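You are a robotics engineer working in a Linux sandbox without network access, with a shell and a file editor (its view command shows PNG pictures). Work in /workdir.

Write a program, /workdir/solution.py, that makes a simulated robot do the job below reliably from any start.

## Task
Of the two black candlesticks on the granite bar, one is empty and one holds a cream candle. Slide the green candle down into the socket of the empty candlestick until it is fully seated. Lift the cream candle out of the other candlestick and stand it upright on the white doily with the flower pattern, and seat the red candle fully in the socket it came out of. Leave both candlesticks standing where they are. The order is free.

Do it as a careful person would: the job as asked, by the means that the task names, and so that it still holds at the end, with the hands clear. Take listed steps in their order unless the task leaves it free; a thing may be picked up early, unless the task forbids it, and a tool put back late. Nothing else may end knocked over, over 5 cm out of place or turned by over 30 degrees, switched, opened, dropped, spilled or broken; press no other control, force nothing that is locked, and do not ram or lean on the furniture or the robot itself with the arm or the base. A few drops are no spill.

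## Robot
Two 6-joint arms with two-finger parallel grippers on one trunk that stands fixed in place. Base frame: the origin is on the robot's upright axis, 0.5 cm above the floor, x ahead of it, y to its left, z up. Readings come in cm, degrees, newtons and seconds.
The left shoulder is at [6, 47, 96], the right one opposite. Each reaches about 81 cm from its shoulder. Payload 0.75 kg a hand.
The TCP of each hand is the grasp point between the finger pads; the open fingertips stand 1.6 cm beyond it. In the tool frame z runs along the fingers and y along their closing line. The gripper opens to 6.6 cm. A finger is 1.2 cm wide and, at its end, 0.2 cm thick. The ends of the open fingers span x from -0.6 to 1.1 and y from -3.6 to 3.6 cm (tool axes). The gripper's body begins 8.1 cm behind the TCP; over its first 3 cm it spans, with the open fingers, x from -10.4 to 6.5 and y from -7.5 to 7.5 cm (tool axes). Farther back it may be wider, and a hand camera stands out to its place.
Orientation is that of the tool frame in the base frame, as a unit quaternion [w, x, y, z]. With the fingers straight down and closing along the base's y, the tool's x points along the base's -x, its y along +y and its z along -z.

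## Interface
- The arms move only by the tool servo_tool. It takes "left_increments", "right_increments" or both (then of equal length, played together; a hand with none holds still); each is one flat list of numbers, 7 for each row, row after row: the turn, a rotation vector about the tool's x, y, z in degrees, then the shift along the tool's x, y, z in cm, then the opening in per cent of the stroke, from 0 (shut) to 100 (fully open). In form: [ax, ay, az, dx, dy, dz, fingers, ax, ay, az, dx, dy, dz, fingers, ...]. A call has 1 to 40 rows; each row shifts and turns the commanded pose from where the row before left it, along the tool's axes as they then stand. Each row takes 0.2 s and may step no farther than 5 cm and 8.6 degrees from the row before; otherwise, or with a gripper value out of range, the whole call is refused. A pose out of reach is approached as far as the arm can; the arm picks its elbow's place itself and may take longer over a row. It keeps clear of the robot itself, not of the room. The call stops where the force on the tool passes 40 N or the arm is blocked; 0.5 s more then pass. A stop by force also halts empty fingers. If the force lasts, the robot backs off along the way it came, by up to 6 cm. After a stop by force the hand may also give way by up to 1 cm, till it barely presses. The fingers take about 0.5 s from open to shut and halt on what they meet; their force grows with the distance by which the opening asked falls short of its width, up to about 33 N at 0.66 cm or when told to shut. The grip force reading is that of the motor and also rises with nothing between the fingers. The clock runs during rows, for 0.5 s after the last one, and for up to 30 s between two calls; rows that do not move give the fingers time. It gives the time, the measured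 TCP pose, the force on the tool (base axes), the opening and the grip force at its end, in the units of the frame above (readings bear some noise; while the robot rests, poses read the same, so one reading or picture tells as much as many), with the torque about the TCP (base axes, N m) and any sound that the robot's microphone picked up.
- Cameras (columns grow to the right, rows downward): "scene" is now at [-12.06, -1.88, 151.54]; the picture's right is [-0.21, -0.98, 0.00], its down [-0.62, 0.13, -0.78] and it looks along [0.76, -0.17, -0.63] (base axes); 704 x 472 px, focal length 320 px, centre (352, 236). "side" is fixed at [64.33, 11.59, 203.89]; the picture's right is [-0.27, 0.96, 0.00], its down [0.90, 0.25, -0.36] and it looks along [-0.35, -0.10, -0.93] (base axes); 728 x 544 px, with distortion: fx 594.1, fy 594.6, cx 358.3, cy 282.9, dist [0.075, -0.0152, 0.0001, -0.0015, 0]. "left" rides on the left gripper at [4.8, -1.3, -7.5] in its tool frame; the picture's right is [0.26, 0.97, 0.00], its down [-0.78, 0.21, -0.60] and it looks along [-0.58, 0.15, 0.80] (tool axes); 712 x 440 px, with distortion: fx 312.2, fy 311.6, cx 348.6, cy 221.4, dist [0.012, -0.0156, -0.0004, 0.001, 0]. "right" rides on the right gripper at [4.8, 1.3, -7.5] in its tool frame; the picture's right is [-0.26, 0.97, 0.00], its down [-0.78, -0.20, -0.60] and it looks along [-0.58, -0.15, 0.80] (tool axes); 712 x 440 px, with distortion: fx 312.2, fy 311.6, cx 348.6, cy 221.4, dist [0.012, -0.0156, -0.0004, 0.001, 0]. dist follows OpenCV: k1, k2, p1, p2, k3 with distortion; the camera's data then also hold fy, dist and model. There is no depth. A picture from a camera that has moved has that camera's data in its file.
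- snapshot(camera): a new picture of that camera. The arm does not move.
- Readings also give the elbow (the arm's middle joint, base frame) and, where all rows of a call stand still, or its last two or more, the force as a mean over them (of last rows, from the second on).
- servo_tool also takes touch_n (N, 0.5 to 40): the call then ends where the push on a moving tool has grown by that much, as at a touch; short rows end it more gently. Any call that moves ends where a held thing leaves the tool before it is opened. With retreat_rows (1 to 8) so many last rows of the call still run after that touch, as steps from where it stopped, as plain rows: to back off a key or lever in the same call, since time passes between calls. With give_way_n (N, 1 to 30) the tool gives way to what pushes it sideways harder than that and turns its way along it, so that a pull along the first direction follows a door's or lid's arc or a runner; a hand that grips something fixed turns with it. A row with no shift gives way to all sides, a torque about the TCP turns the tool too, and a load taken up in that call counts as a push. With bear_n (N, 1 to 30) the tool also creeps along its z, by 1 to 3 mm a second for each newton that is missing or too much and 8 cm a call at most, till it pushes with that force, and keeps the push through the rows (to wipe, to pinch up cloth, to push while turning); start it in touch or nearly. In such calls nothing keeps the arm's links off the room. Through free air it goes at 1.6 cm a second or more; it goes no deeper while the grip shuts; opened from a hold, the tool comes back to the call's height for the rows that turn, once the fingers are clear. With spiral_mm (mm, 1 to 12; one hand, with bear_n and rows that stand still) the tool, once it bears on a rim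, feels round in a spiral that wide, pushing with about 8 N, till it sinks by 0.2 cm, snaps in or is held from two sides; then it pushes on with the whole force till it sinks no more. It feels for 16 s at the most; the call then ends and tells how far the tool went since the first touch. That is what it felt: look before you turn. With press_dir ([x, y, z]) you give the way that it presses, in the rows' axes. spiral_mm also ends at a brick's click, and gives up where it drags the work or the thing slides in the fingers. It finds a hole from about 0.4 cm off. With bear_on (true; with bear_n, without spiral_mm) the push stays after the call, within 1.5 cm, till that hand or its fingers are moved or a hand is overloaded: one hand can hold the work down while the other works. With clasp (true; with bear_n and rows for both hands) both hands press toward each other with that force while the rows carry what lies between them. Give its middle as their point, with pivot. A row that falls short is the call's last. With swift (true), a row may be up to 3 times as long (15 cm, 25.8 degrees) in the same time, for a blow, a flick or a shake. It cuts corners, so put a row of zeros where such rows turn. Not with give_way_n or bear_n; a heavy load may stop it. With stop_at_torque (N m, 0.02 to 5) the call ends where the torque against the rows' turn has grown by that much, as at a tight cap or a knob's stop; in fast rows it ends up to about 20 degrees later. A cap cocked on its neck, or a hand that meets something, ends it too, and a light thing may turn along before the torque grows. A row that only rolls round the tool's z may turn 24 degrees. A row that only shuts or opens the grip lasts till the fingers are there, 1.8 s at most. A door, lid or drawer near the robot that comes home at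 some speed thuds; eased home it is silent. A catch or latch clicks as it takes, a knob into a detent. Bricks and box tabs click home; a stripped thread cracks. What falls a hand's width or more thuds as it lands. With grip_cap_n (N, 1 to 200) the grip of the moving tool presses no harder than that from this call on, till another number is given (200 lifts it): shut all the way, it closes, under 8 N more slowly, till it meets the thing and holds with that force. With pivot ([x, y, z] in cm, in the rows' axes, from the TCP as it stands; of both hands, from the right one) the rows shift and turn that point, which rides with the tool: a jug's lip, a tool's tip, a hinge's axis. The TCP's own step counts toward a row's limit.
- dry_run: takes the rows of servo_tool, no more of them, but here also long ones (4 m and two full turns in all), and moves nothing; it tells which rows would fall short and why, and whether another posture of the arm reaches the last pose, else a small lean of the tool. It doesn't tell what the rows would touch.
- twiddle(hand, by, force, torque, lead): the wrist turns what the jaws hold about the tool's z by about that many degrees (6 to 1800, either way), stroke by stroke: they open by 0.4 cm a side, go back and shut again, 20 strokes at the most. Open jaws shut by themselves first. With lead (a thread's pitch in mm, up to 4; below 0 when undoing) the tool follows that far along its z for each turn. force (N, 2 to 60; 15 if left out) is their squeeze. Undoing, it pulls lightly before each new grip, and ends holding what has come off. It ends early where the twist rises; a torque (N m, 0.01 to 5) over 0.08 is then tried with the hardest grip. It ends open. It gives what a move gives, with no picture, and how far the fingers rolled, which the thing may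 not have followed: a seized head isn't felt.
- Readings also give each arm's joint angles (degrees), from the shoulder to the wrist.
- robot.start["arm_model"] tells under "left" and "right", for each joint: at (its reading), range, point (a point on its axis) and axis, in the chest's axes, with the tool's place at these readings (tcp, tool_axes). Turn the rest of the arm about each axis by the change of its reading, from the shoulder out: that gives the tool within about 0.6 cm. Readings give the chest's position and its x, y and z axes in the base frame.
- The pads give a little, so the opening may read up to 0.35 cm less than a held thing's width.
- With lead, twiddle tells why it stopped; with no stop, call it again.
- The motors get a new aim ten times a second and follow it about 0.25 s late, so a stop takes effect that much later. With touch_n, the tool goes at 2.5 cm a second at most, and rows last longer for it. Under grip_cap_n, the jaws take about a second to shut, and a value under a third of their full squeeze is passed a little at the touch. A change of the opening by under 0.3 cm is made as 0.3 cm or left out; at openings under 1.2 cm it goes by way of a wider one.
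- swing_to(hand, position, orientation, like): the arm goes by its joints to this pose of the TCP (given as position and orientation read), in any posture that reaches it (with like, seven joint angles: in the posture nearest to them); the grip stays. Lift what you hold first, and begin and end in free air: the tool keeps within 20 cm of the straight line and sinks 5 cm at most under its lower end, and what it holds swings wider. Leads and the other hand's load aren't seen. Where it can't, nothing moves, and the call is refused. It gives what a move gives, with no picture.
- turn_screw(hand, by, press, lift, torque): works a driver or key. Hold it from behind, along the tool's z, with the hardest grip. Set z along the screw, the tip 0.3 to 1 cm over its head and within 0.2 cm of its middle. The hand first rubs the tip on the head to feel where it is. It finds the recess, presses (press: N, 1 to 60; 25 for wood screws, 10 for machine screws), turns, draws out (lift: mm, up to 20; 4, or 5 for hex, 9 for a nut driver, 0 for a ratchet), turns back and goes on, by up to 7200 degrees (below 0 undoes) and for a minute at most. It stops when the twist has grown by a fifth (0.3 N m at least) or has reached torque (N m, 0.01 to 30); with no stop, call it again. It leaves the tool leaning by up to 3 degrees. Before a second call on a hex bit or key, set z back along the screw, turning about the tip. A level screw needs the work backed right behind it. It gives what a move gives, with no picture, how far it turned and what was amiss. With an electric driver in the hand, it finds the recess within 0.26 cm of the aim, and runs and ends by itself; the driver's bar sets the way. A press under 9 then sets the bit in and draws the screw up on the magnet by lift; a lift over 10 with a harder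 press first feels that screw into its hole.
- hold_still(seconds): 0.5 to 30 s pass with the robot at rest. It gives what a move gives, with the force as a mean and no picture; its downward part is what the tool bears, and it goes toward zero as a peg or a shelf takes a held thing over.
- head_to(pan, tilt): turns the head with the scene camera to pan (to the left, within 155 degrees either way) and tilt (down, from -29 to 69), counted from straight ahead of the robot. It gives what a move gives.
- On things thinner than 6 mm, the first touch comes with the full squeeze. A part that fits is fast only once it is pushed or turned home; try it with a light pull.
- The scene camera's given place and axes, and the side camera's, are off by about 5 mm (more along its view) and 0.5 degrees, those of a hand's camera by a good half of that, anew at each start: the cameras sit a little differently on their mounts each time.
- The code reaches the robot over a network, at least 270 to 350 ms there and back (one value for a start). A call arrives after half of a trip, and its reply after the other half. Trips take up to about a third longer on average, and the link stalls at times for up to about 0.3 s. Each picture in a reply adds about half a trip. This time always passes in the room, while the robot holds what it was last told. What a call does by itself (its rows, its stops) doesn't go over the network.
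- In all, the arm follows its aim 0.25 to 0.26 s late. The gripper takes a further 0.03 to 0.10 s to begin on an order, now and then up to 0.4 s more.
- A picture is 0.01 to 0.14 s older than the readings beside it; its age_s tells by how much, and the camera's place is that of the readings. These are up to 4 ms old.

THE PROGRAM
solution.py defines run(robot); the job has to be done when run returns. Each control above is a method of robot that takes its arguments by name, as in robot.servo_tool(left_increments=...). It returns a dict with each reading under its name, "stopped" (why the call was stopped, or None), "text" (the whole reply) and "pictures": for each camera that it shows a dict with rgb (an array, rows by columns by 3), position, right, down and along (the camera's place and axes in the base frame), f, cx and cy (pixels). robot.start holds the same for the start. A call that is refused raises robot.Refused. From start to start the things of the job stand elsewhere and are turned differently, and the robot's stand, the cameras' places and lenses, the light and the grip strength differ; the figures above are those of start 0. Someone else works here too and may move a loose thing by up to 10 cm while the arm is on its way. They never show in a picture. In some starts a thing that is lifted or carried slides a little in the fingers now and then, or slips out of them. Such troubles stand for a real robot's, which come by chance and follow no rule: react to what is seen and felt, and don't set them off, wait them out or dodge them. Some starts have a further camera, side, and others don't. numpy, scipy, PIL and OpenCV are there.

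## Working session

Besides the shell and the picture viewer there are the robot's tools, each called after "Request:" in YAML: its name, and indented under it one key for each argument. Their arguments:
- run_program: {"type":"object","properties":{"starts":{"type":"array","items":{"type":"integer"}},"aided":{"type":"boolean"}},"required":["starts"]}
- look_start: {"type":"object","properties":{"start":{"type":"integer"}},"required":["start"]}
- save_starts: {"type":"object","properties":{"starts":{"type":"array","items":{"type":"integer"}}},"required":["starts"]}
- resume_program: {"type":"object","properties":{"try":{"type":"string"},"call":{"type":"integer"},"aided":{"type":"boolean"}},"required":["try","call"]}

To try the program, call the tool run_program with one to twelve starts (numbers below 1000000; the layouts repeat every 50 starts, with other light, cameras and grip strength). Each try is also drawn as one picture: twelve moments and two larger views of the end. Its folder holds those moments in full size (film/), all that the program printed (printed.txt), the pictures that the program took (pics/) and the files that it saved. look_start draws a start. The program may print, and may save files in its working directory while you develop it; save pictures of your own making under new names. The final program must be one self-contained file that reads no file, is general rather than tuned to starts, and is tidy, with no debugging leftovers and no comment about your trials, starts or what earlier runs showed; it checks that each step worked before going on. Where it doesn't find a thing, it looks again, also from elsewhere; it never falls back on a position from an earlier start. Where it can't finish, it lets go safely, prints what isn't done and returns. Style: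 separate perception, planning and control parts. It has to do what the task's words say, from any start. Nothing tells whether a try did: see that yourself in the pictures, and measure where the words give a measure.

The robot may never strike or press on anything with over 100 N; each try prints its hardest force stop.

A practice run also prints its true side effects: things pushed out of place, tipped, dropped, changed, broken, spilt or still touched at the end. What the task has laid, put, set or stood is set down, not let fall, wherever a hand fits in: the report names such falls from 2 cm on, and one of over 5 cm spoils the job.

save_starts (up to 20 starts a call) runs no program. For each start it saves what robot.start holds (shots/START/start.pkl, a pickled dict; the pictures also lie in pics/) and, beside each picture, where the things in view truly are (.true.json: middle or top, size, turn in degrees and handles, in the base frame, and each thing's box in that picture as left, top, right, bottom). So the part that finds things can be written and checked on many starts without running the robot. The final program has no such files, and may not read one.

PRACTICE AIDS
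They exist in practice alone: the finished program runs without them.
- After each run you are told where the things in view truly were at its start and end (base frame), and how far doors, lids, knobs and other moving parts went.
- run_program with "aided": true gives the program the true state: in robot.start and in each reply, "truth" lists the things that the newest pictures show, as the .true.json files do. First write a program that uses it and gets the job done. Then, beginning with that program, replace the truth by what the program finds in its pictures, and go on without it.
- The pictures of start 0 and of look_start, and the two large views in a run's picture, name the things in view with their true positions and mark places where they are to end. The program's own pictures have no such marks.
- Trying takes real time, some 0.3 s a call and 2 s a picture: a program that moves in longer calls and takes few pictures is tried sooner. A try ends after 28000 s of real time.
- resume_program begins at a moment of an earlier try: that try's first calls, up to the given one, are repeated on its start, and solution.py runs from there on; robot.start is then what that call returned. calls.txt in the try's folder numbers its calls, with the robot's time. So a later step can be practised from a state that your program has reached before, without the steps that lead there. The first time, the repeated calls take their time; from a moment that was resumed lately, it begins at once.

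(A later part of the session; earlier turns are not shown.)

```bash
cd /workdir && cat runs/009_start0/dev.txt | cut -c1-220
```

```text
LOOK 0 call 0 t=0 gr/sc 0.76, gr/sc 0.76, gr/sc 0.47, fi/sc 0.66, fi/sc 0.59, fi/sc 0.18, se/sc 0.59, se/sc 0.19, se/sc 0.18
     err fi[ 0.85  0.12 -0.17] se[ 0.73 -0.08 -0.17] gr[ 0.66  0.05 -0.16] cr[ 0.73 -0.08 -0.22] tilt 0/0 [([38.5, 12.2, 89.2], 0), ([36.3, -10.7, 114.4], 0), ([54.0, -16.5, 89.3], 0)]
LOOK 1 call 1 t=0 
     err fi[ 0.85  0.12 -0.17] se[ 0.73 -0.08 -0.17] gr[ 0.66  0.05 -0.16] cr[ 0.73 -0.08 -0.22] tilt 0/0 [([38.5, 12.2, 89.2], 0), ([36.3, -10.7, 114.4], 0), ([54.0, -16.5, 89.3], 0)]
   route risk 0.00
   move 2 l 26 to [ 27.  38. 126.] off [-0.16  0.04  0.2 ] -+--++ F18
LOOK 2 call 4 t=10 fi/le 0.61, fi/sc 0.68, se/sc 0.68, gr/le 0.84, gr/sc 0.82, cr/sc 0.25
     err fi[ 0.69 -0.06 -0.01] se[ 0.65 -0.2  -0.01] gr[ 0.59 -0.15 -0.01] cr[ 0.65 -0.2  -0.06] tilt 0/0 [([38.5, 12.2, 89.2], 0), ([36.3, -10.7, 114.4], 0), ([54.0, -16.5, 89.3], 0)]
LOOK 3 call 4 t=10 re/le 0.70, re/le 0.04, re/sc 0.00, re/le 0.69, re/le 0.69, re/le 0.70, re/le 0.67
     err fi[ 0.76 -0.1  -0.01] se[ 0.71 -0.24 -0.01] gr[ 0.66 -0.19 -0.  ] cr[ 0.71 -0.24 -0.06] tilt 0/0 re[ 0.87 -0.01 -0.1 ] 
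PLAN green left cost 0.06 [-71.  38.] [-37.  38.] [ 53.46  11.5  111.59]
   route risk 0.30
   move 5 l 19 to [ 34.   24.1 104.6] off [-0.14  0.16 -0.17] -++--+ F7
LOOK 4 call 7 t=18 fi/le 0.67, fi/sc 0.68, se/le 0.59, se/sc 0.69, gr/le 0.86, gr/sc 0.82, re/le 0.68, cr/le 0.45, cr/sc 0.24
     err fi[ 0.55 -0.11  0.12] se[ 0.58 -0.22  0.11] gr[ 0.47 -0.21  0.14] cr[ 0.64 -0.2   0.11] tilt 0/0 re[ 0.64 -0.15  0.02] 
     seated cream [0.05 0.03 0.06]
   route risk 0.30
   move 8 l 26 to [36.6 18.7 96. ] off [ 0.26  0.24 -0.03] -++--+ F6
LOOK 5 call 9 t=27 fi/le 0.72, gr/le 0.68, se/le 0.71, re/le 0.61, cr/le 0.40
     err fi[ 0.61 -0.17  0.22] se[ 0.62 -0.25  0.21] gr[ 0.55 -0.25  0.24] cr[ 0.66 -0.25  0.2 ] tilt 0/0 re[ 0.73 -0.27  0.12] 
     seated cream [0.02 0.01 0.05]
   move 10 l 1 to [37.9 15.3 93.4] off [0.05 0.02 0.04] -+---+ F14
LOOK 6 call 11 t=30 gr/le 0.66, se/le 0.73, fi/le 0.64, re/le 0.59
     err fi[ 0.64 -0.21  0.23] se[ 0.65 -0.27  0.22] gr[ 0.58 -0.29  0.26] cr[ 0.68 -0.27  0.21] tilt 0/0 re[ 0.77 -0.35  0.12] 
   trim 12 [ 0.09 -0.39 -0.29]
   move 13 l 1 to [38.  14.9 93.1] off [0.11 0.02 0.04] -++--+ F5
   move 14 l 1 to [39.1 11.8 90.5] off [-0.09  0.14 -0.25] -+---+ F14
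LOOK 7 call 15 t=37 gr/le 0.65, se/le 0.60, fi/le 0.62
     err fi[ 0.61 -0.19  0.21] se[ 0.63 -0.24  0.21] gr[ 0.54 -0.28  0.24] cr[ 0.66 -0.26  0.19] tilt 0/0 re[ 0.77 -0.33  0.1 ] 
   grip True 5.24
   move 17 l 1 to [39.1 11.9 91. ] off [ 0.04 -0.01 -0.18] ---+-- F10
   move 18 l 1 to [39.1 11.9 92.3] off [-0.05 -0.14 -0.07] ---++- F10
   move 19 l 1 to [39.1 11.9 94.3] off [-0.23 -0.08 -0.09] +--++- F11
LOOK 8 call 20 t=45 gr/le 0.64, fi/le 0.66, se/le 0.69
     err fi[ 0.59 -0.18  0.2 ] se[ 0.62 -0.22  0.21] gr[ 0.59 -0.23  0.2 ] tilt 0/0 cr[ 0.66 -0.24  0.18] tilt 0/0 re[ 0.75 -0.31  0.09] 
     held [0.11 0.05 3.55] pitch 38.0 roll -1.2 []
   route risk 0.01
   move 21 l 26 to [ 50.2  25.2 118.3] off [-0.21  0.12 -0.31] ++-++- F20
LOOK 9 call 22 t=53 gr/le 0.73, fi/le 0.68
     err fi[ 0.58 -0.16  0.24] se[ 0.61 -0.2   0.24] gr[ 0.54 -0.28  0.14] tilt 1/1 cr[ 0.64 -0.22  0.22] tilt 0/0 re[ 0.74 -0.3   0.13] 
     held [ 0.12 -0.02  3.55] pitch 38.2 roll -1.2 []
   move 23 l 2 to [ 53.4  11.5 119.4] off [ 0.11  0.28 -0.3 ] -+-++- F20
LOOK 10 call 24 t=58 gr/le 0.76, fi/le 0.76
     err fi[ 0.59 -0.16  0.24] se[ 0.61 -0.2   0.24] gr[ 0.68 -0.27  0.18] tilt 1/1 cr[ 0.64 -0.22  0.22] tilt 0/0 re[ 0.74 -0.3   0.13] 
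     held [ 0.13 -0.02  3.55] pitch 38.3 roll -1.2 [array([0.05, 0.29, 3.7 ])]
   move 25 l 1 to [ 53.4  11.5 118. ] off [0.02 0.2  0.36] --++-+ F29
   move 26 l 1 to [ 53.4  11.5 117.4] off [ 0.   -0.04  0.04] --++-- F29
LOOK 11 call 27 t=62 fi/le 0.68, gr/le 0.78
     err fi[ 0.59 -0.16  0.24] se[ 0.61 -0.2   0.25] gr[ 0.65 -0.19  0.14] tilt 0/1 cr[ 0.65 -0.22  0.23] tilt 0/0 re[ 0.75 -0.31  0.14] 
     held [ 0.15 -0.03  3.57] pitch 37.9 roll -1.2 [array([-0.04, -0.03,  2.05])]
   move 28 l 1 to [ 53.4  11.5 116.1] off [ 0.02 -0.08 -0.  ] --++-- F26
   move 29 l 1 to [ 53.4  11.4 115.7] off [ 0.04 -0.03  0.18] --++-- F26
   move 30 l 1 to [ 53.4  11.4 115.3] off [-0.   -0.1   0.15] --+--+ F27
   move 31 l 1 to [ 53.4  11.4 114.9] off [-0.05 -0.08  0.57] +-+--+ F25
LOOK 12 call 32 t=70 fi/le 0.64
     err fi[ 0.59 -0.16  0.25] se[ 0.62 -0.2   0.26] gr[ 0.54 -0.22  0.17] tilt 1/1 cr[ 0.65 -0.22  0.24] tilt 0/0 re[ 0.75 -0.31  0.14] 
     held [ 0.14 -0.04  3.57] pitch 37.9 roll -1.2 [array([-0.03, -0.17,  0.07])]
   grip False 6.61
   move 34 l 1 to [ 47.6  15.5 121. ] off [-0.19 -0.04  0.32] +-+-++ F20
LOOK 13 call 35 t=77 gr/le 0.77, fi/le 0.60
     err fi[ 0.61 -0.17  0.25] se[ 0.63 -0.21  0.26] gr[ 0.57 -0.24  0.23] tilt 1/0 cr[ 0.66 -0.23  0.24] tilt 0/0 re[ 0.76 -0.32  0.14] 
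     seated green [-0.   -0.18  0.02]
PLAN cream right cost 0.43 [49. 42.] [29. 42.] [ 71.47 -18.78  86.82]
   route risk 0.02
   move 36 l 26 to [ 27.  38. 126.] off [ 0.02 -0.25 -0.09] +---++ F8
   route risk 0.30
   move 37 r 19 to [ 30.3 -26.4 120.3] off [-0.13 -0.    0.05] ++-+-- F6
LOOK 14 call 39 t=91 se/ri 0.55, se/sc 0.70, fi/sc 0.66, re/ri 0.79, cr/sc 0.27, gr/sc 0.77
     err fi[ 0.65 -0.13  0.25] se[ 0.69 -0.2   0.25] gr[ 0.6  -0.19  0.23] tilt 1/0 cr[ 0.73 -0.21  0.24] tilt 0/0 re[ 0.74 -0.14  0.15] 
     seated green [-0.02 -0.17  0.03]
   route risk 0.30
   move 40 r 26 to [ 32.7 -16.  121.8] off [-0.2   0.06 -0.13] -+-+-- F12
LOOK 15 call 41 t=100 fi/ri 0.57, cr/ri 0.73, se/ri 0.65, gr/ri 0.55
     err fi[ 0.62 -0.13  0.25] se[ 0.64 -0.18  0.26] gr[ 0.55 -0.17  0.23] tilt 1/0 cr[ 0.66 -0.17  0.23] tilt 1/0 re[ 0.64 -0.01  0.17] 
     seated green [-0.04 -0.16  0.04]
     seated cream [0.03 0.04 0.02]
   move 42 r 1 to [ 34.8 -13.4 118.8] off [-0.05 -0.02 -0.21] -+++-+ F4
LOOK 16 call 43 t=103 fi/ri 0.18, cr/ri 0.80, se/ri 0.71, gr/ri 0.46
     err fi[ 0.65 -0.1   0.24] se[ 0.68 -0.16  0.25] gr[ 0.57 -0.14  0.23] tilt 1/0 cr[ 0.71 -0.15  0.22] tilt 1/0 re[0.67 0.04 0.17] 
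     seated green [-0.05 -0.15  0.04]
     seated cream [0.04 0.05 0.01]
   trim 44 [ 0.24  0.35 -0.12]
   move 45 r 1 to [ 35.1 -13.1 118.4] off [ 0.02 -0.18  0.3 ] +-+--+ F15
   move 46 r 1 to [ 37.1 -10.8 115.6] off [ 0.22 -0.06 -0.19] +++--+ F5
LOOK 17 call 47 t=109 se/ri 0.58, cr/ri 0.46
     err fi[ 0.66 -0.08  0.26] se[ 0.71 -0.16  0.27] gr[ 0.59 -0.12  0.25] tilt 1/0 cr[ 0.73 -0.15  0.25] tilt 0/0 re[0.7  0.05 0.19] 
     seated cream [0.03 0.02 0.03]
   trim 48 [-0.26  0.09  0.17]
   move 49 r 1 to [ 37.1 -10.7 115.7] off [-0.04 -0.    0.28] +---++ F6
   grip True 5.17
   move 51 r 1 to [ 37.  -10.7 116.7] off [ 0.07  0.17 -0.45] ++--++ F15
   move 52 r 1 to [ 37.  -10.7 118. ] off [-0.06  0.04 -0.16] ++--++ F16
   move 53 r 1 to [ 37.  -10.7 120. ] off [-0.    0.02  0.12] ++--++ F17
LOOK 18 call 54 t=120 cr/ri 0.67
     err fi[ 0.66 -0.08  0.26] se[ 0.7  -0.15  0.27] gr[ 0.58 -0.12  0.25] tilt 1/0 cr[ 0.81 -0.17  0.22] tilt 0/0 re[0.69 0.05 0.18] 
     held [-0.05  0.25  4.04] pitch 40.8 roll -0.4 [array([ 0.11, -0.12,  4.2 ])]
   route risk 0.48
   move 56 r 26 to [ 71.5 -18.5  94.9] off [ 0.26 -0.35 -0.21] -+--++ F28
LOOK 19 call 58 t=133 cr/ri 0.61, fi/sc 0.67, se/sc 0.69, gr/sc 0.78
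     err fi[ 0.66 -0.08  0.26] se[ 0.7  -0.16  0.27] gr[ 0.58 -0.12  0.25] tilt 1/0 cr[ 0.45 -0.32 -0.16] tilt 1/1 re[0.69 0.05 0.18] 
     seated green [-0.05 -0.15  0.04]
     held [-0.08  0.25  4.05] pitch 40.6 roll -0.1 []
   move 59 r 1 to [ 71.5 -18.5  93.4] off [ 0.13 -0.35 -0.22] +++--- F8
   move 60 r 1 to [ 71.5 -18.5  92.3] off [ 0.11 -0.24  0.07] +++--+ F4
   move 61 r 1 to [ 71.6 -18.7  91.9] off [-0.08  0.01 -0.12] ++++-- F7
   move 62 r 1 to [ 71.6 -18.7  91.5] off [0.04 0.09 0.07] ++-++- F7
   move 63 r 1 to [ 71.6 -18.7  91.1] off [-0.09  0.06 -0.19] ++++-- F6
   move 64 r 1 to [ 71.6 -18.7  90.7] off [-0.02 -0.02  0.03] ++--++ F27
   move 65 r 1 to [ 71.6 -18.7  90.3] off [0.06 0.05 0.44] ++-++- F6
   grip False 6.57
   move 67 r 1 to [ 65.7 -22.   96.6] off [-0.1   0.23  0.82] --++-- F20
LOOK 20 call 68 t=150 cr/ri 0.46
     err fi[ 0.63 -0.15  0.25] se[ 0.66 -0.22  0.27] gr[ 0.56 -0.19  0.24] tilt 1/0 cr[ 0.35 -0.29  0.17] re[ 0.64 -0.02  0.18] 
PLAN red right cost 0.02 [50. 50.] [49. 50.] [ 36.96 -10.92 111.87]
   route risk 0.29
   move 69 r 26 to [ 50.9 -21.   97.5] off [ 0.08 -0.28 -0.07] ++++-- F7
LOOK 21 call 70 t=157 re/ri 0.82, cr/ri 0.62
     err fi[ 0.58 -0.22  0.2 ] se[ 0.56 -0.26  0.22] gr[ 0.51 -0.26  0.19] tilt 1/0 cr[ 0.32 -0.28  0.14] re[ 0.52 -0.09  0.12] 
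   move 71 r 1 to [ 52.7 -18.8  94. ] off [-0.01 -0.1  -0.05] ++-+-- F14
LOOK 22 call 72 t=160 re/ri 0.85
     err fi[ 0.57 -0.23  0.21] se[ 0.55 -0.27  0.22] gr[ 0.5  -0.28  0.19] tilt 1/0 cr[ 0.3  -0.28  0.14] re[ 0.5  -0.1   0.13] 
   move 73 r 1 to [ 52.9 -18.6  93.6] off [-0.02 -0.07 -0.06] ++-+-+ F14
   move 74 r 1 to [ 54.6 -16.5  90.4] off [-0.02  0.04 -0.05] ++-+-- F14
LOOK 23 call 75 t=165 re/ri 0.76
     err fi[ 0.55 -0.26  0.23] se[ 0.52 -0.29  0.26] gr[ 0.47 -0.3   0.22] tilt 1/0 cr[ 0.27 -0.29  0.17] re[ 0.47 -0.13  0.16] 
   grip True 5.18
   move 77 r 1 to [ 54.7 -16.5  91.1] off [ 0.01 -0.11 -0.02] +---++ F9
   move 78 r 1 to [ 54.7 -16.5  92.4] off [0.01 0.08 0.  ] +---++ F9
   move 79 r 1 to [ 54.7 -16.5  94.4] off [-0.03  0.18 -0.02] +---++ F9
LOOK 24 call 80 t=172 re/ri 0.71, cr/ri 0.47
     err fi[ 0.54 -0.26  0.24] se[ 0.51 -0.29  0.26] gr[ 0.46 -0.3   0.23] tilt 1/0 cr[ 0.28 -0.28  0.17] re[ 0.49 -0.18  0.12] tilt 2/2 
     held [0.18 0.5  3.7 ] pitch 52.0 roll 0.1 []
   route risk 0.03
## stopped in row 8 (right hand): the held thing left the tool; the commanded pose is now the measured one
LOOK 25 call 84 t=181 fi/ri 0.70, fi/sc 0.66, cr/ri 0.60, cr/sc 0.19, se/sc 0.74, gr/ri 0.48, gr/sc 0.78
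     err fi[ 0.53 -0.26  0.25] se[ 0.5  -0.29  0.28] gr[ 0.44 -0.3   0.24] tilt 1/0 cr[ 0.29 -0.25  0.18] [([52.7, 11.5, 114.4], 0), ([71.4, -18.6, 89.3], 0), ([52.9, -23.4, 89.2], 90)]
     seated green [-0.07 -0.14  0.04]
   route risk 0.00
   move 85 r 26 to [ 27. -38. 126.] off [ 0.6   0.25 -0.68] ----++ F8
   grip False 6.59
LOOK 26 call 88 t=192 re/ri 0.28, re/sc 0.21, re/ri 0.27, re/sc 0.21, re/ri 0.27, re/sc 0.15, re/ri 0.28, re/sc 0.24, re/ri 0.26, re/sc 0.23, re/ri 0.27, re/sc 0.17
     err fi[ 0.53 -0.26  0.25] se[ 0.5  -0.29  0.28] gr[ 0.44 -0.3   0.24] tilt 1/0 cr[ 0.29 -0.25  0.18] [([52.7, 11.5, 114.4], 0), ([71.4, -18.6, 89.3], 0), ([52.9, -23.4, 89.2], 90)]
## end t=192 cpu=24
```

```bash
cd /workdir && cat dev/ed.py dev/ov.py dev/surv.py dev/two.sh; ls runs/009_start0 runs/009_start0/pics | head -100; cat runs/009_start0/printed.txt; tail -20 runs/009_start0/calls.txt | cut -c1-200
```

```text
def sub(f,a,b):
    f='/workdir/src/'+f; s=open(f).read(); assert s.count(a)==1,(s.count(a),a); open(f,'w').write(s.replace(a,b))
def between(f,a,z,b):
    f='/workdir/src/'+f; s=open(f).read(); assert s.count(a)==1,(s.count(a),a); i=s.index(a); j=s.index(z,i+1) if z else len(s); open(f,'w').write(s[:i]+b+s[j:])
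import sys,glob,cv2,os,numpy as np; sys.path.insert(0,'/workdir/dev'); from mont import mont
d=sys.argv[1]; idx=eval('np.r_[%s]'%sys.argv[2]); ims=[]
for i in idx:
    for f in sorted(glob.glob('%s/o%03d_*.jpg'%(d,i))):
        im=cv2.imread(f); cv2.putText(im,os.path.basename(f)[1:-4],(10,30),0,1,(0,255,0),2); ims.append(im)
c=int(sys.argv[3]) if len(sys.argv)>3 else 3
cv2.imwrite('/workdir/dev/m.png',mont(ims,c,1440//c,890//c))
import sys,time; sys.path.insert(0,'/workdir/dev')
from truth import load; from mont import mont
exec(''.join(open('/workdir/src/'+f).read() for f in['a_head.py','b1_view.py','b2_world.py']))
np.set_printoptions(precision=2,suppress=True,linewidth=200)
def read(r,h):
    q=r[h+'_orientation']; return Pose(np.array(r[h+'_position']),Rotation.from_quat(q[1:]+q[:1]).as_matrix())
def make(st):
    w=World({h:Linkage(h,st) for h in SIDES})
    for h in SIDES: w.note_arm(h,w.links[h].joints(read(st,h)),6.6)
    return w
if __name__=='__main__':
  cv2.setNumThreads(1)
  cams=sys.argv[2].split(',')
  om=World.match; LOG=[]
  def m(self,shot,name):
    q=om(self,shot,name); LOG.append((name,q,self.pose(name).p)); return q
  World.match=m
  for k in eval('np.r_[%s]'%sys.argv[1]):
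    st,T=load(k); t=time.time(); w=make(st); shots=[w.shot(c,st['pictures'][c]) for c in cams]; LOG.clear(); w.survey(shots); out=[]
    def err(n,p): return min(np.linalg.norm((T[a]-p)[:2]) for a in (['E','F'] if n in STICKS else [n]))
    for n in(*STICKS,*CANDLES,'doily'):
        good=[q for a,q,p in LOG if a==n and q is not None and err(n,p)<2.5]; bad=[q for a,q,p in LOG if a==n and q is not None and err(n,p)>=2.5]
        out.append('%s %s q%.2f/%.2f'%(n[:2],'%.1f'%err(n,w.pose(n).p) if n in w else 'XXX',max(good+[0]),max(bad+[0])))
    if all(s in w for s in STICKS) and 'cream' in w: assert np.linalg.norm(w.pose(STICKS[0]).p-w.pose(STICKS[1]).p)>10
    c=T['corners']; ye=np.degrees(np.arccos(unit(c[1]-c[0])@w.pose('doily').R[:,0])) if 'doily' in w else -1
    print('%2d'%k,' | '.join(out)[:-11],'yaw %.0f'%ye,'z %.2f'%(w.pose('bar').p[2]-T['z']),'%.0fs'%(time.time()-t),flush=True)
export OMP_NUM_THREADS=1 OPENBLAS_NUM_THREADS=1
python3 $1 0:20 $2 > /tmp/a.txt 2>&1 & python3 $1 20:40 $2 > /tmp/b.txt 2>&1; wait; cat /tmp/a.txt /tmp/b.txt
runs/009_start0:
calls.txt
dev.txt
film
film.png
log.pkl
o000_sc.jpg
o001_sc.jpg
o002_le.jpg
o002_sc.jpg
o003_le.jpg
o003_sc.jpg
o004_le.jpg
o004_sc.jpg
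o005_le.jpg
o006_le.jpg
o007_le.jpg
o008_le.jpg
o009_le.jpg
o010_le.jpg
o011_le.jpg
o012_le.jpg
o013_le.jpg
o014_ri.jpg
o014_sc.jpg
o015_ri.jpg
o016_ri.jpg
o017_ri.jpg
o018_ri.jpg
o019_ri.jpg
o019_sc.jpg
o020_ri.jpg
o021_ri.jpg
o022_ri.jpg
o023_ri.jpg
o024_ri.jpg
o025_ri.jpg
o025_sc.jpg
o026_ri.jpg
o026_sc.jpg
pics
printed.txt
solution.py

runs/009_start0/pics:
000_left.json
000_left.png
000_right.json
000_right.png
000_scene.json
000_scene.png
000_side.json
000_side.png
001_scene.json
001_scene.png
004_left.json
004_left.png
005_scene.json
005_scene.png
008_left.json
008_left.png
009_scene.json
009_scene.png
012_left.json
012_left.png
014_left.json
014_left.png
019_left.json
019_left.png
026_left.json
026_left.png
029_left.json
029_left.png
031_left.json
031_left.png
035_left.json
035_left.png
041_left.json
041_left.png
046_left.json
046_left.png
051_right.json
051_right.png
052_scene.json
052_scene.png
055_right.json
055_right.png
057_right.json
057_right.png
062_right.json
062_right.png
071_right.json
071_right.png
075_right.json
075_right.png
076_scene.json
076_scene.png
088_right.json
088_right.png
090_right.json
[81] stopped in row 8 (right hand): the held thing left the tool; the commanded pose is now the measured one
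[88] end t=192 cpu=24
69 157.4 s servo_tool
70 157.8 s snapshot
71 160.3 s servo_tool
72 160.7 s snapshot
73 162.3 s servo_tool
74 164.8 s servo_tool
75 165.2 s snapshot
76 167.2 s servo_tool
77 168.7 s servo_tool
78 170.4 s servo_tool
79 172.5 s servo_tool
80 172.8 s snapshot
81 176.7 s servo_tool
82 180.6 s hold_still
83 180.9 s snapshot
84 181.5 s snapshot
85 189.5 s servo_tool
86 192.2 s servo_tool
87 192.5 s snapshot
88 193.0 s snapshot
```

```bash
cd /workdir && python3 dev/ov.py runs/009_start0 24,25,26 3 && grep -n "held\|##\|grip True\|PLAN" runs/009_start2/dev.txt runs/009_start7/dev.txt | cut -c1-200
```

```text
runs/009_start2/dev.txt:3:PLAN green left cost 0.07 [-22.  38.] [-31.  38.] [ 57.67  16.   111.32]
runs/009_start2/dev.txt:15:## the green candle has been moved
runs/009_start2/dev.txt:16:PLAN green left cost 0.06 [-16.  38.] [-31.  38.] [ 57.26  16.03 111.3 ]
runs/009_start2/dev.txt:28:   grip True 5.26
runs/009_start2/dev.txt:34:     held [ 0.31 -0.05  3.79] pitch 38.5 roll 1.5 []
runs/009_start2/dev.txt:39:     held [ 0.29 -0.06  3.79] pitch 38.4 roll 1.1 []
runs/009_start2/dev.txt:43:     held [ 0.3  -0.07  3.79] pitch 38.6 roll 1.1 [array([0.14, 0.39, 3.88])]
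runs/009_start2/dev.txt:48:     held [ 0.29 -0.06  3.81] pitch 38.0 roll 1.0 [array([-0.01,  0.01,  1.93])]
runs/009_start2/dev.txt:55:     held [ 0.3  -0.06  3.81] pitch 38.0 roll 1.0 [array([-0.12, -0.05,  0.02])]
runs/009_start2/dev.txt:61:PLAN cream right cost 0.36 [45. 46.] [21. 46.] [ 71.14 -21.87  86.23]
runs/009_start2/dev.txt:85:   grip True 5.26
runs/009_start2/dev.txt:91:     held [ 0.14 -0.03  3.6 ] pitch 43.1 roll -0.6 [array([-0.17,  0.07,  3.93])]
runs/009_start2/dev.txt:97:     held [ 0.13 -0.01  3.59] pitch 43.5 roll 0.0 []
runs/009_start2/dev.txt:108:PLAN red right cost 0.04 [54. 46.] [45. 46.] [ 44.    -8.72 111.26]
runs/009_start2/dev.txt:120:   grip True 5.26
runs/009_start2/dev.txt:126:     held [0.19 0.02 3.65] pitch 45.9 roll -0.1 []
runs/009_start2/dev.txt:131:     held [0.21 0.04 3.68] pitch 45.7 roll -0.1 []
runs/009_start2/dev.txt:135:     held [0.22 0.06 3.67] pitch 45.3 roll 0.1 [array([-0.18,  0.08,  3.62])]
runs/009_start2/dev.txt:144:     held [0.26 0.08 3.68] pitch 45.9 roll -0.1 [array([-0.03, -0.01,  2.02])]
runs/009_start2/dev.txt:151:     held [0.26 0.09 3.68] pitch 45.8 roll -0.2 [array([-0.04,  0.04,  0.11])]
runs/009_start2/dev.txt:160:## end t=218 cpu=25
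runs/009_start7/dev.txt:3:PLAN green left cost 0.03 [-85.  42.] [-30.  42.] [ 54.83  19.16 112.11]
runs/009_start7/dev.txt:20:   grip True 5.29
runs/009_start7/dev.txt:26:     held [-0.11 -0.1   3.68] pitch 42.8 roll 0.2 []
runs/009_start7/dev.txt:31:     held [-0.12  0.01  3.68] pitch 42.8 roll -0.0 []
runs/009_start7/dev.txt:35:     held [-0.12  0.01  3.69] pitch 42.6 roll -0.0 [array([-0.17, -0.04,  3.65])]
runs/009_start7/dev.txt:43:     held [-0.14  0.08  3.72] pitch 42.0 roll -0.2 [array([0.09, 0.18, 1.96])]
runs/009_start7/dev.txt:47:     held [-0.14  0.09  3.73] pitch 41.9 roll -0.2 [array([-0.03,  0.02,  1.92])]
runs/009_start7/dev.txt:54:     held [-0.14  0.09  3.72] pitch 41.9 roll -0.2 [array([ 0.  , -0.03,  0.05])]
runs/009_start7/dev.txt:60:PLAN cream right cost 0.19 [56. 46.] [28. 46.] [ 66.88 -14.78  86.55]
runs/009_start7/dev.txt:85:   grip True 5.27
runs/009_start7/dev.txt:91:     held [0.12 0.19 3.61] pitch 45.6 roll 0.1 [array([ 0.24, -0.16,  4.11])]
runs/009_start7/dev.txt:97:     held [0.13 0.17 3.61] pitch 45.6 roll 0.1 []
runs/009_start7/dev.txt:110:PLAN red right cost 0.03 [62. 46.] [56. 46.] [ 36.81  -1.84 111.55]
runs/009_start7/dev.txt:126:   grip True 5.29
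runs/009_start7/dev.txt:132:     held [0.1  0.06 3.58] pitch 46.5 roll -1.2 []
runs/009_start7/dev.txt:137:     held [0.1  0.05 3.58] pitch 46.4 roll -1.2 []
runs/009_start7/dev.txt:141:     held [0.1  0.08 3.58] pitch 46.5 roll -1.2 [array([-0.29,  0.04,  3.79])]
runs/009_start7/dev.txt:147:     held [0.09 0.05 3.58] pitch 46.3 roll -1.2 [array([-0.02, -0.03,  1.89])]
runs/009_start7/dev.txt:154:     held [0.05 0.02 3.57] pitch 45.4 roll -1.1 [array([0.26, 0.03, 0.04])]
runs/009_start7/dev.txt:163:## end t=216 cpu=23
```

View /workdir/dev/m.png

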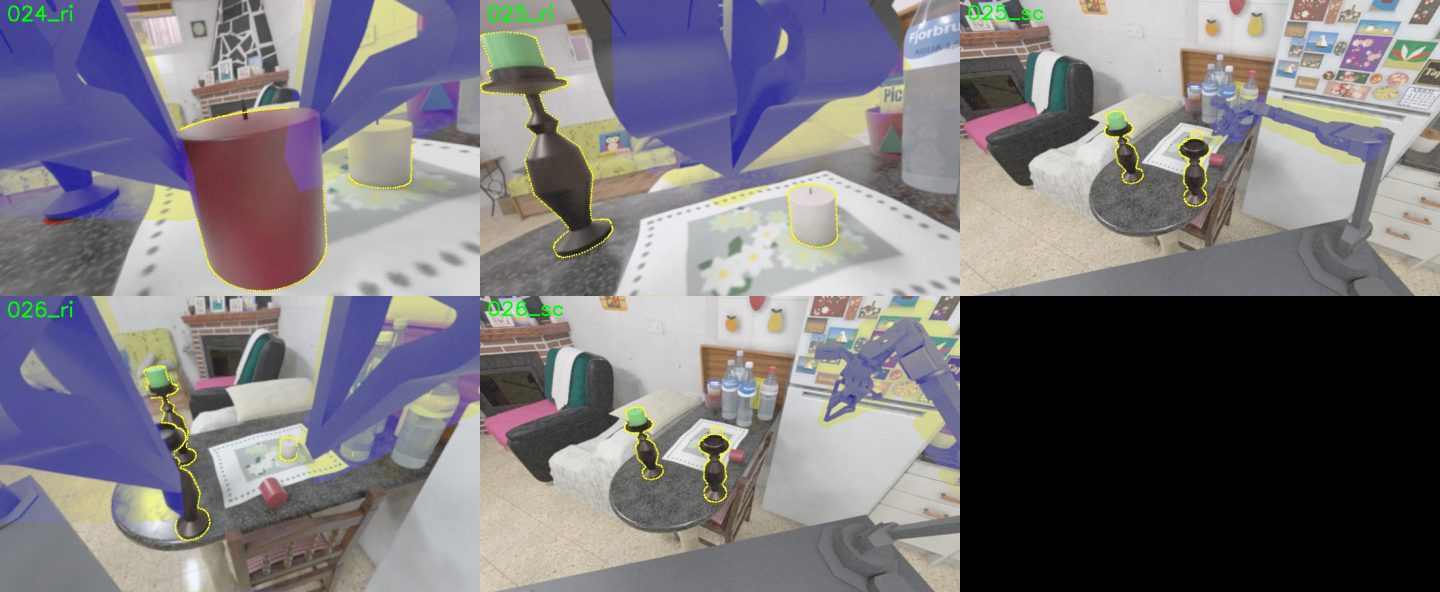

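Request:
run_program:
  starts: [1,3,4,5,6,8,9,10]
  aided: true

```text
start 1: the program ran to its end; ended at 223 s after 101 calls; force stops 0; side effects: none; picture: runs/010_start1/film.png
truly, at the start (base frame, cm): votive candle middle [49.2, -5.9, 90.2], turned 124.0 degrees; candlestick socket top [51.0, 11.1, 112.6], turned 4.0 degrees; votive candle middle [44.2, -15.7, 115.4], turned -39.0 degrees; lace doily middle [70.9, -21.8, 87.5], its own corners [[46.4, -22.2, 87.5], [77.8, -44.0, 87.6], [94.4, -21.7, 87.5], [63.1, 0.1, 87.5]], 100% lying open; votive candle middle [56.5, -24.3, 90.2], turned -39.0 degrees; candlestick socket top [44.2, -15.7, 112.6], turned -39.0 degrees; candlestick middle [44.2, -15.7, 100.7], turned -39.0 degrees; candlestick middle [51.0, 11.1, 100.7], turned 4.0 degrees
truly, at the end (base frame, cm): votive candle middle [51.1, 11.1, 115.4], turned 125.0 degrees; candlestick socket top [51.0, 11.1, 112.6], turned 4.0 degrees; votive candle middle [73.2, -25.8, 90.2], turned -48.0 degrees; lace doily middle [70.9, -21.8, 87.5], its own corners [[46.4, -22.2, 87.5], [77.8, -44.0, 87.6], [94.4, -21.7, 87.5], [63.1, 0.1, 87.5]], 100% lying open; votive candle middle [44.2, -15.7, 115.4], turned -61.0 degrees; candlestick socket top [44.2, -15.7, 112.6], turned -39.0 degrees; candlestick middle [44.2, -15.7, 100.7], turned -39.0 degrees; candlestick middle [51.0, 11.1, 100.7], turned 4.0 degrees
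[101] end t=223 cpu=24

start 3: the program ran to its end; ended at 220 s after 96 calls; force stops 0; side effects: none; picture: runs/010_start3/film.png
truly, at the start (base frame, cm): votive candle middle [45.8, 2.3, 89.3], turned 113.0 degrees; candlestick socket top [56.0, 12.0, 111.7], turned -126.0 degrees; votive candle middle [35.2, -2.5, 114.5], turned -149.0 degrees; lace doily middle [65.7, -16.8, 86.6], its own corners [[41.3, -14.2, 86.6], [69.7, -39.7, 86.7], [89.0, -19.6, 86.6], [60.7, 5.9, 86.6]], 100% lying open; votive candle middle [51.1, -17.4, 89.4], turned -46.0 degrees; candlestick socket top [35.2, -2.5, 111.7], turned -149.0 degrees; souvenir magnet middle [56.2, -66.4, 117.3], turned -136.0 degrees; village magnet middle [56.9, -65.7, 126.9], turned -136.0 degrees; village magnet middle [62.7, -60.1, 122.1], turned -136.0 degrees; village magnet middle [61.7, -61.0, 131.3], turned -136.0 degrees; village magnet middle [63.2, -59.5, 137.9], turned -136.0 degrees; freezer door middle [47.6, -79.0, 138.3], turned to 0.0 degrees (shut 0.0, open 110.0)
truly, at the end (base frame, cm): votive candle middle [56.0, 12.1, 114.5], turned 145.0 degrees; candlestick socket top [56.0, 12.0, 111.7], turned -126.0 degrees; votive candle middle [68.0, -16.3, 89.4], turned -161.0 degrees; lace doily middle [65.7, -16.8, 86.6], its own corners [[41.3, -14.2, 86.6], [69.7, -39.7, 86.7], [89.0, -19.6, 86.6], [60.7, 5.9, 86.6]], 100% lying open; votive candle middle [35.2, -2.4, 114.5], turned 1.0 degrees; candlestick socket top [35.3, -2.5, 111.7], turned -149.0 degrees; village magnet middle [56.9, -65.7, 126.9], turned -136.0 degrees; souvenir magnet middle [56.2, -66.4, 117.3], turned -136.0 degrees; village magnet middle [61.7, -61.0, 131.3], turned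 -136.0 degrees; village magnet middle [62.7, -60.1, 122.1], turned -136.0 degrees; village magnet middle [63.2, -59.5, 137.9], turned -136.0 degrees
truly, parts that move: freezer door turns from 0 (shut) to 110 (open) degrees: 0 at the start, 0 to 0 on the way, 0 at the end
[96] end t=220 cpu=25

start 4: the program ran to its end; ended at 213 s after 96 calls; force stops 0; side effects: none; picture: runs/010_start4/film.png
truly, at the start (base frame, cm): votive candle middle [34.4, 0.7, 90.3], turned -140.0 degrees; candlestick socket top [48.4, 4.9, 112.7], turned -93.0 degrees; votive candle middle [35.8, -9.7, 115.5], turned 31.0 degrees; lace doily middle [64.2, -21.3, 87.6], its own corners [[40.1, -16.5, 87.6], [66.0, -44.5, 87.7], [87.2, -26.3, 87.6], [61.3, 1.7, 87.6]], 100% lying open; votive candle middle [49.6, -20.6, 90.4], turned -51.0 degrees; candlestick socket top [35.8, -9.7, 112.7], turned 31.0 degrees; souvenir magnet middle [50.1, -69.9, 118.3], turned -141.0 degrees; village magnet middle [57.2, -64.2, 123.1], turned -141.0 degrees; candlestick middle [35.8, -9.7, 100.9], turned 31.0 degrees; freezer door middle [40.3, -81.6, 139.3], turned to 0.0 degrees (shut 0.0, open 110.0); lid middle [72.8, -45.7, 121.4], turned -91.0 degrees; water bottle middle [72.8, -45.7, 104.7], turned -91.0 degrees
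truly, at the end (base frame, cm): votive candle middle [48.5, 5.0, 115.5], turned -112.0 degrees; candlestick socket top [48.4, 4.9, 112.7], turned -93.0 degrees; votive candle middle [67.6, -19.4, 90.4], turned 14.0 degrees; lace doily middle [64.2, -21.3, 87.6], its own corners [[40.1, -16.5, 87.6], [66.0, -44.5, 87.7], [87.2, -26.3, 87.6], [61.3, 1.7, 87.6]], 100% lying open; votive candle middle [35.7, -9.7, 115.5], turned -56.0 degrees; candlestick socket top [35.8, -9.7, 112.7], turned 31.0 degrees; candlestick middle [35.8, -9.7, 100.9], turned 31.0 degrees; village magnet middle [57.2, -64.2, 123.1], turned -141.0 degrees; souvenir magnet middle [50.1, -69.9, 118.3], turned -141.0 degrees; round magnet middle [44.6, -74.0, 122.8], turned -141.0 degrees; flower magnet middle [38.7, -79.0, 123.4], turned -141.0 degrees; flower magnet middle [38.5, -79.2, 117.6], turned -141.0 degrees; flower magnet middle [49.5, -70.2, 145.3], turned -141.0 degrees; flower magnet middle [55.7, -65.4, 146.6], turned -141.0 degrees
truly, parts that move: freezer door turns from 0 (shut) to 110 (open) degrees: 0 at the start, 0 to 0 on the way, 0 at the end
[96] end t=213 cpu=25

start 5: the program ran to its end; ended at 204 s after 88 calls; force stops 0; side effects: none; picture: runs/010_start5/film.png
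truly, at the start (base frame, cm): votive candle middle [34.9, 1.7, 89.3], turned 170.0 degrees; candlestick socket top [53.2, 0.6, 111.7], turned 81.0 degrees; votive candle middle [36.3, -7.9, 114.5], turned -84.0 degrees; lace doily middle [50.9, -31.1, 86.6], its own corners [[33.2, -14.1, 86.7], [40.1, -51.7, 86.7], [67.7, -47.6, 86.7], [60.8, -10.1, 86.7]], 100% lying open; votive candle middle [39.0, -22.7, 89.4], turned -84.0 degrees; candlestick socket top [36.3, -7.9, 111.7], turned -84.0 degrees; lid middle [45.2, -56.2, 120.4], turned -124.0 degrees; village magnet middle [22.1, -63.6, 122.1], turned -174.0 degrees; water bottle middle [45.2, -56.2, 103.7], turned -124.0 degrees; lid middle [38.5, -69.0, 115.9], turned -84.0 degrees; souvenir magnet middle [13.1, -64.6, 117.4], turned -174.0 degrees; village magnet middle [20.7, -63.6, 131.3], turned -174.0 degrees; village magnet middle [14.1, -64.5, 126.9], turned -174.0 degrees; village magnet middle [22.8, -63.4, 137.9], turned -174.0 degrees; lid middle [56.0, -59.1, 118.9], turned -144.0 degrees; water bottle middle [38.5, -69.0, 101.5], turned -84.0 degrees
truly, at the end (base frame, cm): votive candle middle [53.3, 0.6, 114.5], turned -144.0 degrees; candlestick socket top [53.2, 0.6, 111.7], turned 81.0 degrees; votive candle middle [52.4, -31.5, 89.4], turned -90.0 degrees; lace doily middle [50.9, -31.1, 86.6], its own corners [[33.2, -14.1, 86.7], [40.1, -51.7, 86.7], [67.7, -47.6, 86.7], [60.8, -10.1, 86.7]], 100% lying open; votive candle middle [36.4, -8.0, 114.5], turned -85.0 degrees; candlestick socket top [36.3, -7.9, 111.7], turned -84.0 degrees; lid middle [45.2, -56.2, 120.4], turned -124.0 degrees; village magnet middle [22.1, -63.6, 122.1], turned -174.0 degrees; village magnet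 middle [20.7, -63.6, 131.3], turned -174.0 degrees; village magnet middle [22.8, -63.4, 137.9], turned -174.0 degrees; village magnet middle [14.1, -64.5, 126.9], turned -174.0 degrees; village magnet middle [13.1, -64.6, 134.0], turned -174.0 degrees; souvenir magnet middle [13.1, -64.6, 117.4], turned -174.0 degrees; lid middle [38.5, -69.0, 115.9], turned -84.0 degrees; round magnet middle [6.2, -65.2, 121.8], turned -174.0 degrees; round magnet middle [6.1, -65.2, 132.5], turned -174.0 degrees
[88] end t=204 cpu=24

start 6: the program ran to its end; ended at 228 s after 99 calls; force stops 0; side effects: none; picture: runs/010_start6/film.png
truly, at the start (base frame, cm): votive candle middle [45.8, 15.5, 89.8], turned -144.0 degrees; candlestick socket top [55.0, 8.8, 112.2], turned -49.0 degrees; votive candle middle [34.4, 2.9, 115.0], turned -32.0 degrees; lace doily middle [67.4, -13.0, 87.1], its own corners [[43.2, -9.2, 87.1], [70.2, -36.1, 87.2], [90.5, -17.0, 87.1], [63.5, 9.9, 87.1]], 100% lying open; votive candle middle [52.8, -13.0, 89.9], turned -49.0 degrees; candlestick socket top [34.4, 2.9, 112.2], turned -32.0 degrees; flower magnet middle [44.2, -71.9, 117.1], turned -139.0 degrees; souvenir magnet middle [55.4, -62.2, 117.8], turned -139.0 degrees; village magnet middle [56.2, -61.5, 127.4], turned -139.0 degrees; round magnet middle [50.0, -66.6, 132.9], turned -139.0 degrees; flower magnet middle [44.1, -72.0, 131.9], turned -139.0 degrees; village magnet middle [62.2, -56.2, 122.6], turned -139.0 degrees; village magnet middle [55.4, -62.1, 134.5], turned -139.0 degrees; village magnet middle [61.1, -57.0, 131.8], turned -139.0 degrees; freezer door middle [46.1, -74.2, 138.8], turned to 0.0 degrees (shut 0.0, open 110.0); village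 magnet middle [50.9, -66.0, 144.7], turned -139.0 degrees
truly, at the end (base frame, cm): votive candle middle [55.1, 8.8, 115.0], turned -122.0 degrees; candlestick socket top [55.0, 8.8, 112.2], turned -49.0 degrees; votive candle middle [70.3, -15.0, 89.9], turned -50.0 degrees; lace doily middle [67.4, -13.0, 87.1], its own corners [[43.2, -9.2, 87.1], [70.2, -36.1, 87.2], [90.5, -17.0, 87.1], [63.5, 9.9, 87.1]], 100% lying open; votive candle middle [34.5, 2.8, 115.0], turned 0.0 degrees; candlestick socket top [34.4, 2.9, 112.2], turned -32.0 degrees; village magnet middle [56.2, -61.5, 127.4], turned -139.0 degrees; village magnet middle [55.4, -62.1, 134.5], turned -139.0 degrees; souvenir magnet middle [55.4, -62.2, 117.8], turned -139.0 degrees; flower magnet middle [44.4, -71.8, 122.9], turned -139.0 degrees; flower magnet middle [44.1, -72.0, 131.9], turned -139.0 degrees; village magnet middle [61.1, -57.0, 131.8], turned -139.0 degrees; flower magnet middle [44.2, -71.9, 117.1], turned -139.0 degrees; village magnet middle [62.2, -56.2, 122.6], turned -139.0 degrees; village magnet middle [50.9, -66.0, 144.7], turned -139.0 degrees; village magnet middle [62.7, -55.6, 138.4], turned -139.0 degrees
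truly, parts that move: freezer door turns from 0 (shut) to 110 (open) degrees: 0 at the start, 0 to 0 on the way, 0 at the end
[7] the green candle has been moved
[99] end t=227 cpu=26

start 8: the program ran to its end; ended at 216 s after 95 calls; force stops 0; side effects: none; picture: runs/010_start8/film.png
truly, at the start (base frame, cm): votive candle middle [33.1, 12.4, 89.2], turned -146.0 degrees; candlestick socket top [47.8, 12.5, 111.6], turned -16.0 degrees; votive candle middle [38.7, -2.8, 114.4], turned -42.0 degrees; lace doily middle [65.0, -10.4, 86.5], its own corners [[40.5, -9.5, 86.5], [70.6, -33.0, 86.6], [88.5, -11.6, 86.5], [58.5, 11.9, 86.5]], 100% lying open; votive candle middle [50.5, -12.1, 89.2], turned -42.0 degrees; candlestick socket top [38.7, -2.8, 111.6], turned -42.0 degrees; souvenir magnet middle [58.9, -60.6, 117.2], turned -132.0 degrees; village magnet middle [65.0, -53.9, 121.9], turned -132.0 degrees; freezer door middle [51.1, -73.7, 138.1], turned to 0.0 degrees (shut 0.0, open 110.0); candlestick middle [47.8, 12.5, 99.7], turned -16.0 degrees
truly, at the end (base frame, cm): votive candle middle [47.8, 12.5, 114.4], turned -109.0 degrees; candlestick socket top [47.8, 12.5, 111.6], turned -16.0 degrees; votive candle middle [68.2, -12.9, 89.2], turned -62.0 degrees; lace doily middle [65.0, -10.4, 86.5], its own corners [[40.5, -9.5, 86.5], [70.6, -33.0, 86.6], [88.5, -11.6, 86.5], [58.5, 11.9, 86.5]], 100% lying open; votive candle middle [38.8, -2.9, 114.4], turned -52.0 degrees; candlestick socket top [38.7, -2.8, 111.6], turned -42.0 degrees; village magnet middle [58.9, -60.6, 133.8], turned -132.0 degrees; souvenir magnet middle [58.9, -60.6, 117.2], turned -132.0 degrees; village magnet middle [64.0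, -54.8, 131.1], turned -132.0 degrees; village magnet middle [65.0, -53.9, 121.9], turned -132.0 degrees; village magnet middle [54.9, -65.0, 144.1], turned -132.0 degrees; flower magnet middle [58.4, -60.9, 144.2], turned -132.0 degrees; candlestick middle [47.8, 12.5, 99.7], turned -16.0 degrees
truly, parts that move: freezer door turns from 0 (shut) to 110 (open) degrees: 0 at the start, 0 to 0 on the way, 0 at the end
[95] end t=216 cpu=26

start 9: the program ran to its end; ended at 207 s after 90 calls; force stops 0; side effects: none; picture: runs/010_start9/film.png
truly, at the start (base frame, cm): votive candle middle [37.3, 21.6, 90.7], turned -128.0 degrees; candlestick socket top [42.8, 13.6, 113.1], turned 45.0 degrees; votive candle middle [35.1, 1.2, 115.9], turned -51.0 degrees; lace doily middle [59.8, -10.6, 88.0], its own corners [[35.8, -5.7, 88.0], [61.7, -33.8, 88.1], [82.8, -15.6, 88.0], [57.0, 12.5, 88.0]], 100% lying open; votive candle middle [45.3, -9.9, 90.8], turned -51.0 degrees; candlestick socket top [35.1, 1.2, 113.1], turned -51.0 degrees; flower magnet middle [34.1, -68.4, 118.0], turned -141.0 degrees; village magnet middle [52.8, -53.5, 123.5], turned -141.0 degrees; freezer door middle [35.9, -70.8, 139.7], turned to 0.0 degrees (shut 0.0, open 110.0); candlestick middle [42.8, 13.6, 101.3], turned 45.0 degrees; lid middle [69.6, -49.3, 117.3], turned -51.0 degrees; lid middle [68.4, -34.9, 121.8], turned -91.0 degrees; water bottle middle [68.4, -34.9, 105.1], turned -91.0 degrees; water bottle middle [69.6, -49.3, 102.9], turned -51.0 degrees
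truly, at the end (base frame, cm): votive candle middle [43.0, 13.6, 115.9], turned -106.0 degrees; candlestick socket top [42.8, 13.6, 113.1], turned 45.0 degrees; votive candle middle [62.3, -7.9, 90.8], turned -57.0 degrees; lace doily middle [59.8, -10.6, 88.0], its own corners [[35.8, -5.7, 88.0], [61.7, -33.8, 88.1], [82.8, -15.6, 88.0], [57.0, 12.5, 88.0]], 100% lying open; votive candle middle [35.1, 1.1, 115.9], turned -60.0 degrees; candlestick socket top [35.1, 1.2, 113.1], turned -51.0 degrees; souvenir magnet middle [45.7, -59.1, 118.7], turned -141.0 degrees; village magnet middle [45.8, -59.1, 135.4], turned -141.0 degrees; village magnet middle [52.8, -53.5, 123.5], turned -141.0 degrees; flower magnet middle [34.1, -68.4, 118.0], turned -141.0 degrees; village magnet middle [53.3, -52.9, 139.3], turned -141.0 degrees; flower magnet middle [45.1, -59.4, 145.7], turned -141.0 degrees; flower magnet middle [51.4, -54.6, 147.0], turned -141.0 degrees; freezer door middle [35.9, -70.8, 139.7], turned to 0.0 degrees (shut 0.0, open 110.0); candlestick middle [42.8, 13.6, 101.3], turned 45.0 degrees; lid middle [68.4, -34.9, 121.8], turned -91.0 degrees
truly, parts that move: freezer door turns from 0 (shut) to 110 (open) degrees: 0 at the start, 0 to 0 on the way, 0 at the end
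[90] end t=207 cpu=25

start 10: the program ran to its end; ended at 204 s after 97 calls; force stops 0; side effects: none; picture: runs/010_start10/film.png
truly, at the start (base frame, cm): votive candle middle [28.1, 6.9, 90.0], turned 122.0 degrees; candlestick socket top [43.2, 18.8, 112.4], turned 118.0 degrees; votive candle middle [31.7, -7.8, 115.2], turned -96.0 degrees; lace doily middle [63.5, -13.9, 87.3], its own corners [[39.0, -14.0, 87.3], [70.0, -36.3, 87.4], [87.0, -14.2, 87.3], [56.0, 8.1, 87.3]], 100% lying open; votive candle middle [49.1, -16.2, 90.1], turned -40.0 degrees; candlestick socket top [31.7, -7.8, 112.4], turned -96.0 degrees; souvenir magnet middle [59.4, -64.3, 118.0], turned -130.0 degrees; candlestick middle [43.2, 18.8, 100.5], turned 118.0 degrees; village magnet middle [60.1, -63.5, 127.6], turned -130.0 degrees; village magnet middle [65.2, -57.3, 122.8], turned -130.0 degrees; village magnet middle [64.2, -58.3, 132.0], turned -130.0 degrees; candlestick middle [31.7, -7.8, 100.5], turned -96.0 degrees; village magnet middle [65.6, -56.7, 138.6], turned -130.0 degrees; freezer door middle [52.2, -77.7, 139.0], turned to 0.0 degrees (shut 0.0, open 110.0)
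truly, at the end (base frame, cm): votive candle middle [43.1, 18.8, 115.2], turned 125.0 degrees; candlestick socket top [43.2, 18.8, 112.4], turned 118.0 degrees; votive candle middle [68.5, -17.1, 90.1], turned -128.0 degrees; lace doily middle [63.5, -13.9, 87.3], its own corners [[39.0, -14.0, 87.3], [70.0, -36.3, 87.4], [87.0, -14.2, 87.3], [56.0, 8.1, 87.3]], 100% lying open; votive candle middle [31.6, -7.8, 115.2], turned -40.0 degrees; candlestick socket top [31.7, -7.8, 112.4], turned -96.0 degrees; candlestick middle [43.2, 18.8, 100.6], turned 118.0 degrees; candlestick middle [31.7, -7.8, 100.6], turned -96.0 degrees; village magnet middle [60.1, -63.5, 127.6], turned -130.0 degrees; village magnet middle [59.5, -64.3, 134.7], turned -130.0 degrees; souvenir magnet middle [59.4, -64.3, 118.0], turned -130.0 degrees; village magnet middle [64.2, -58.3, 132.0], turned -130.0 degrees; village magnet middle [65.2, -57.3, 122.8], turned -130.0 degrees; village magnet middle [65.6, -56.7, 138.6], turned -130.0 degrees; flower magnet middle [49.9, -75.7, 117.3], turned -130.0 degrees
truly, parts that move: freezer door turns from 0 (shut) to 110 (open) degrees: 0 at the start, 0 to 0 on the way, 0 at the end
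[97] end t=204 cpu=25
```

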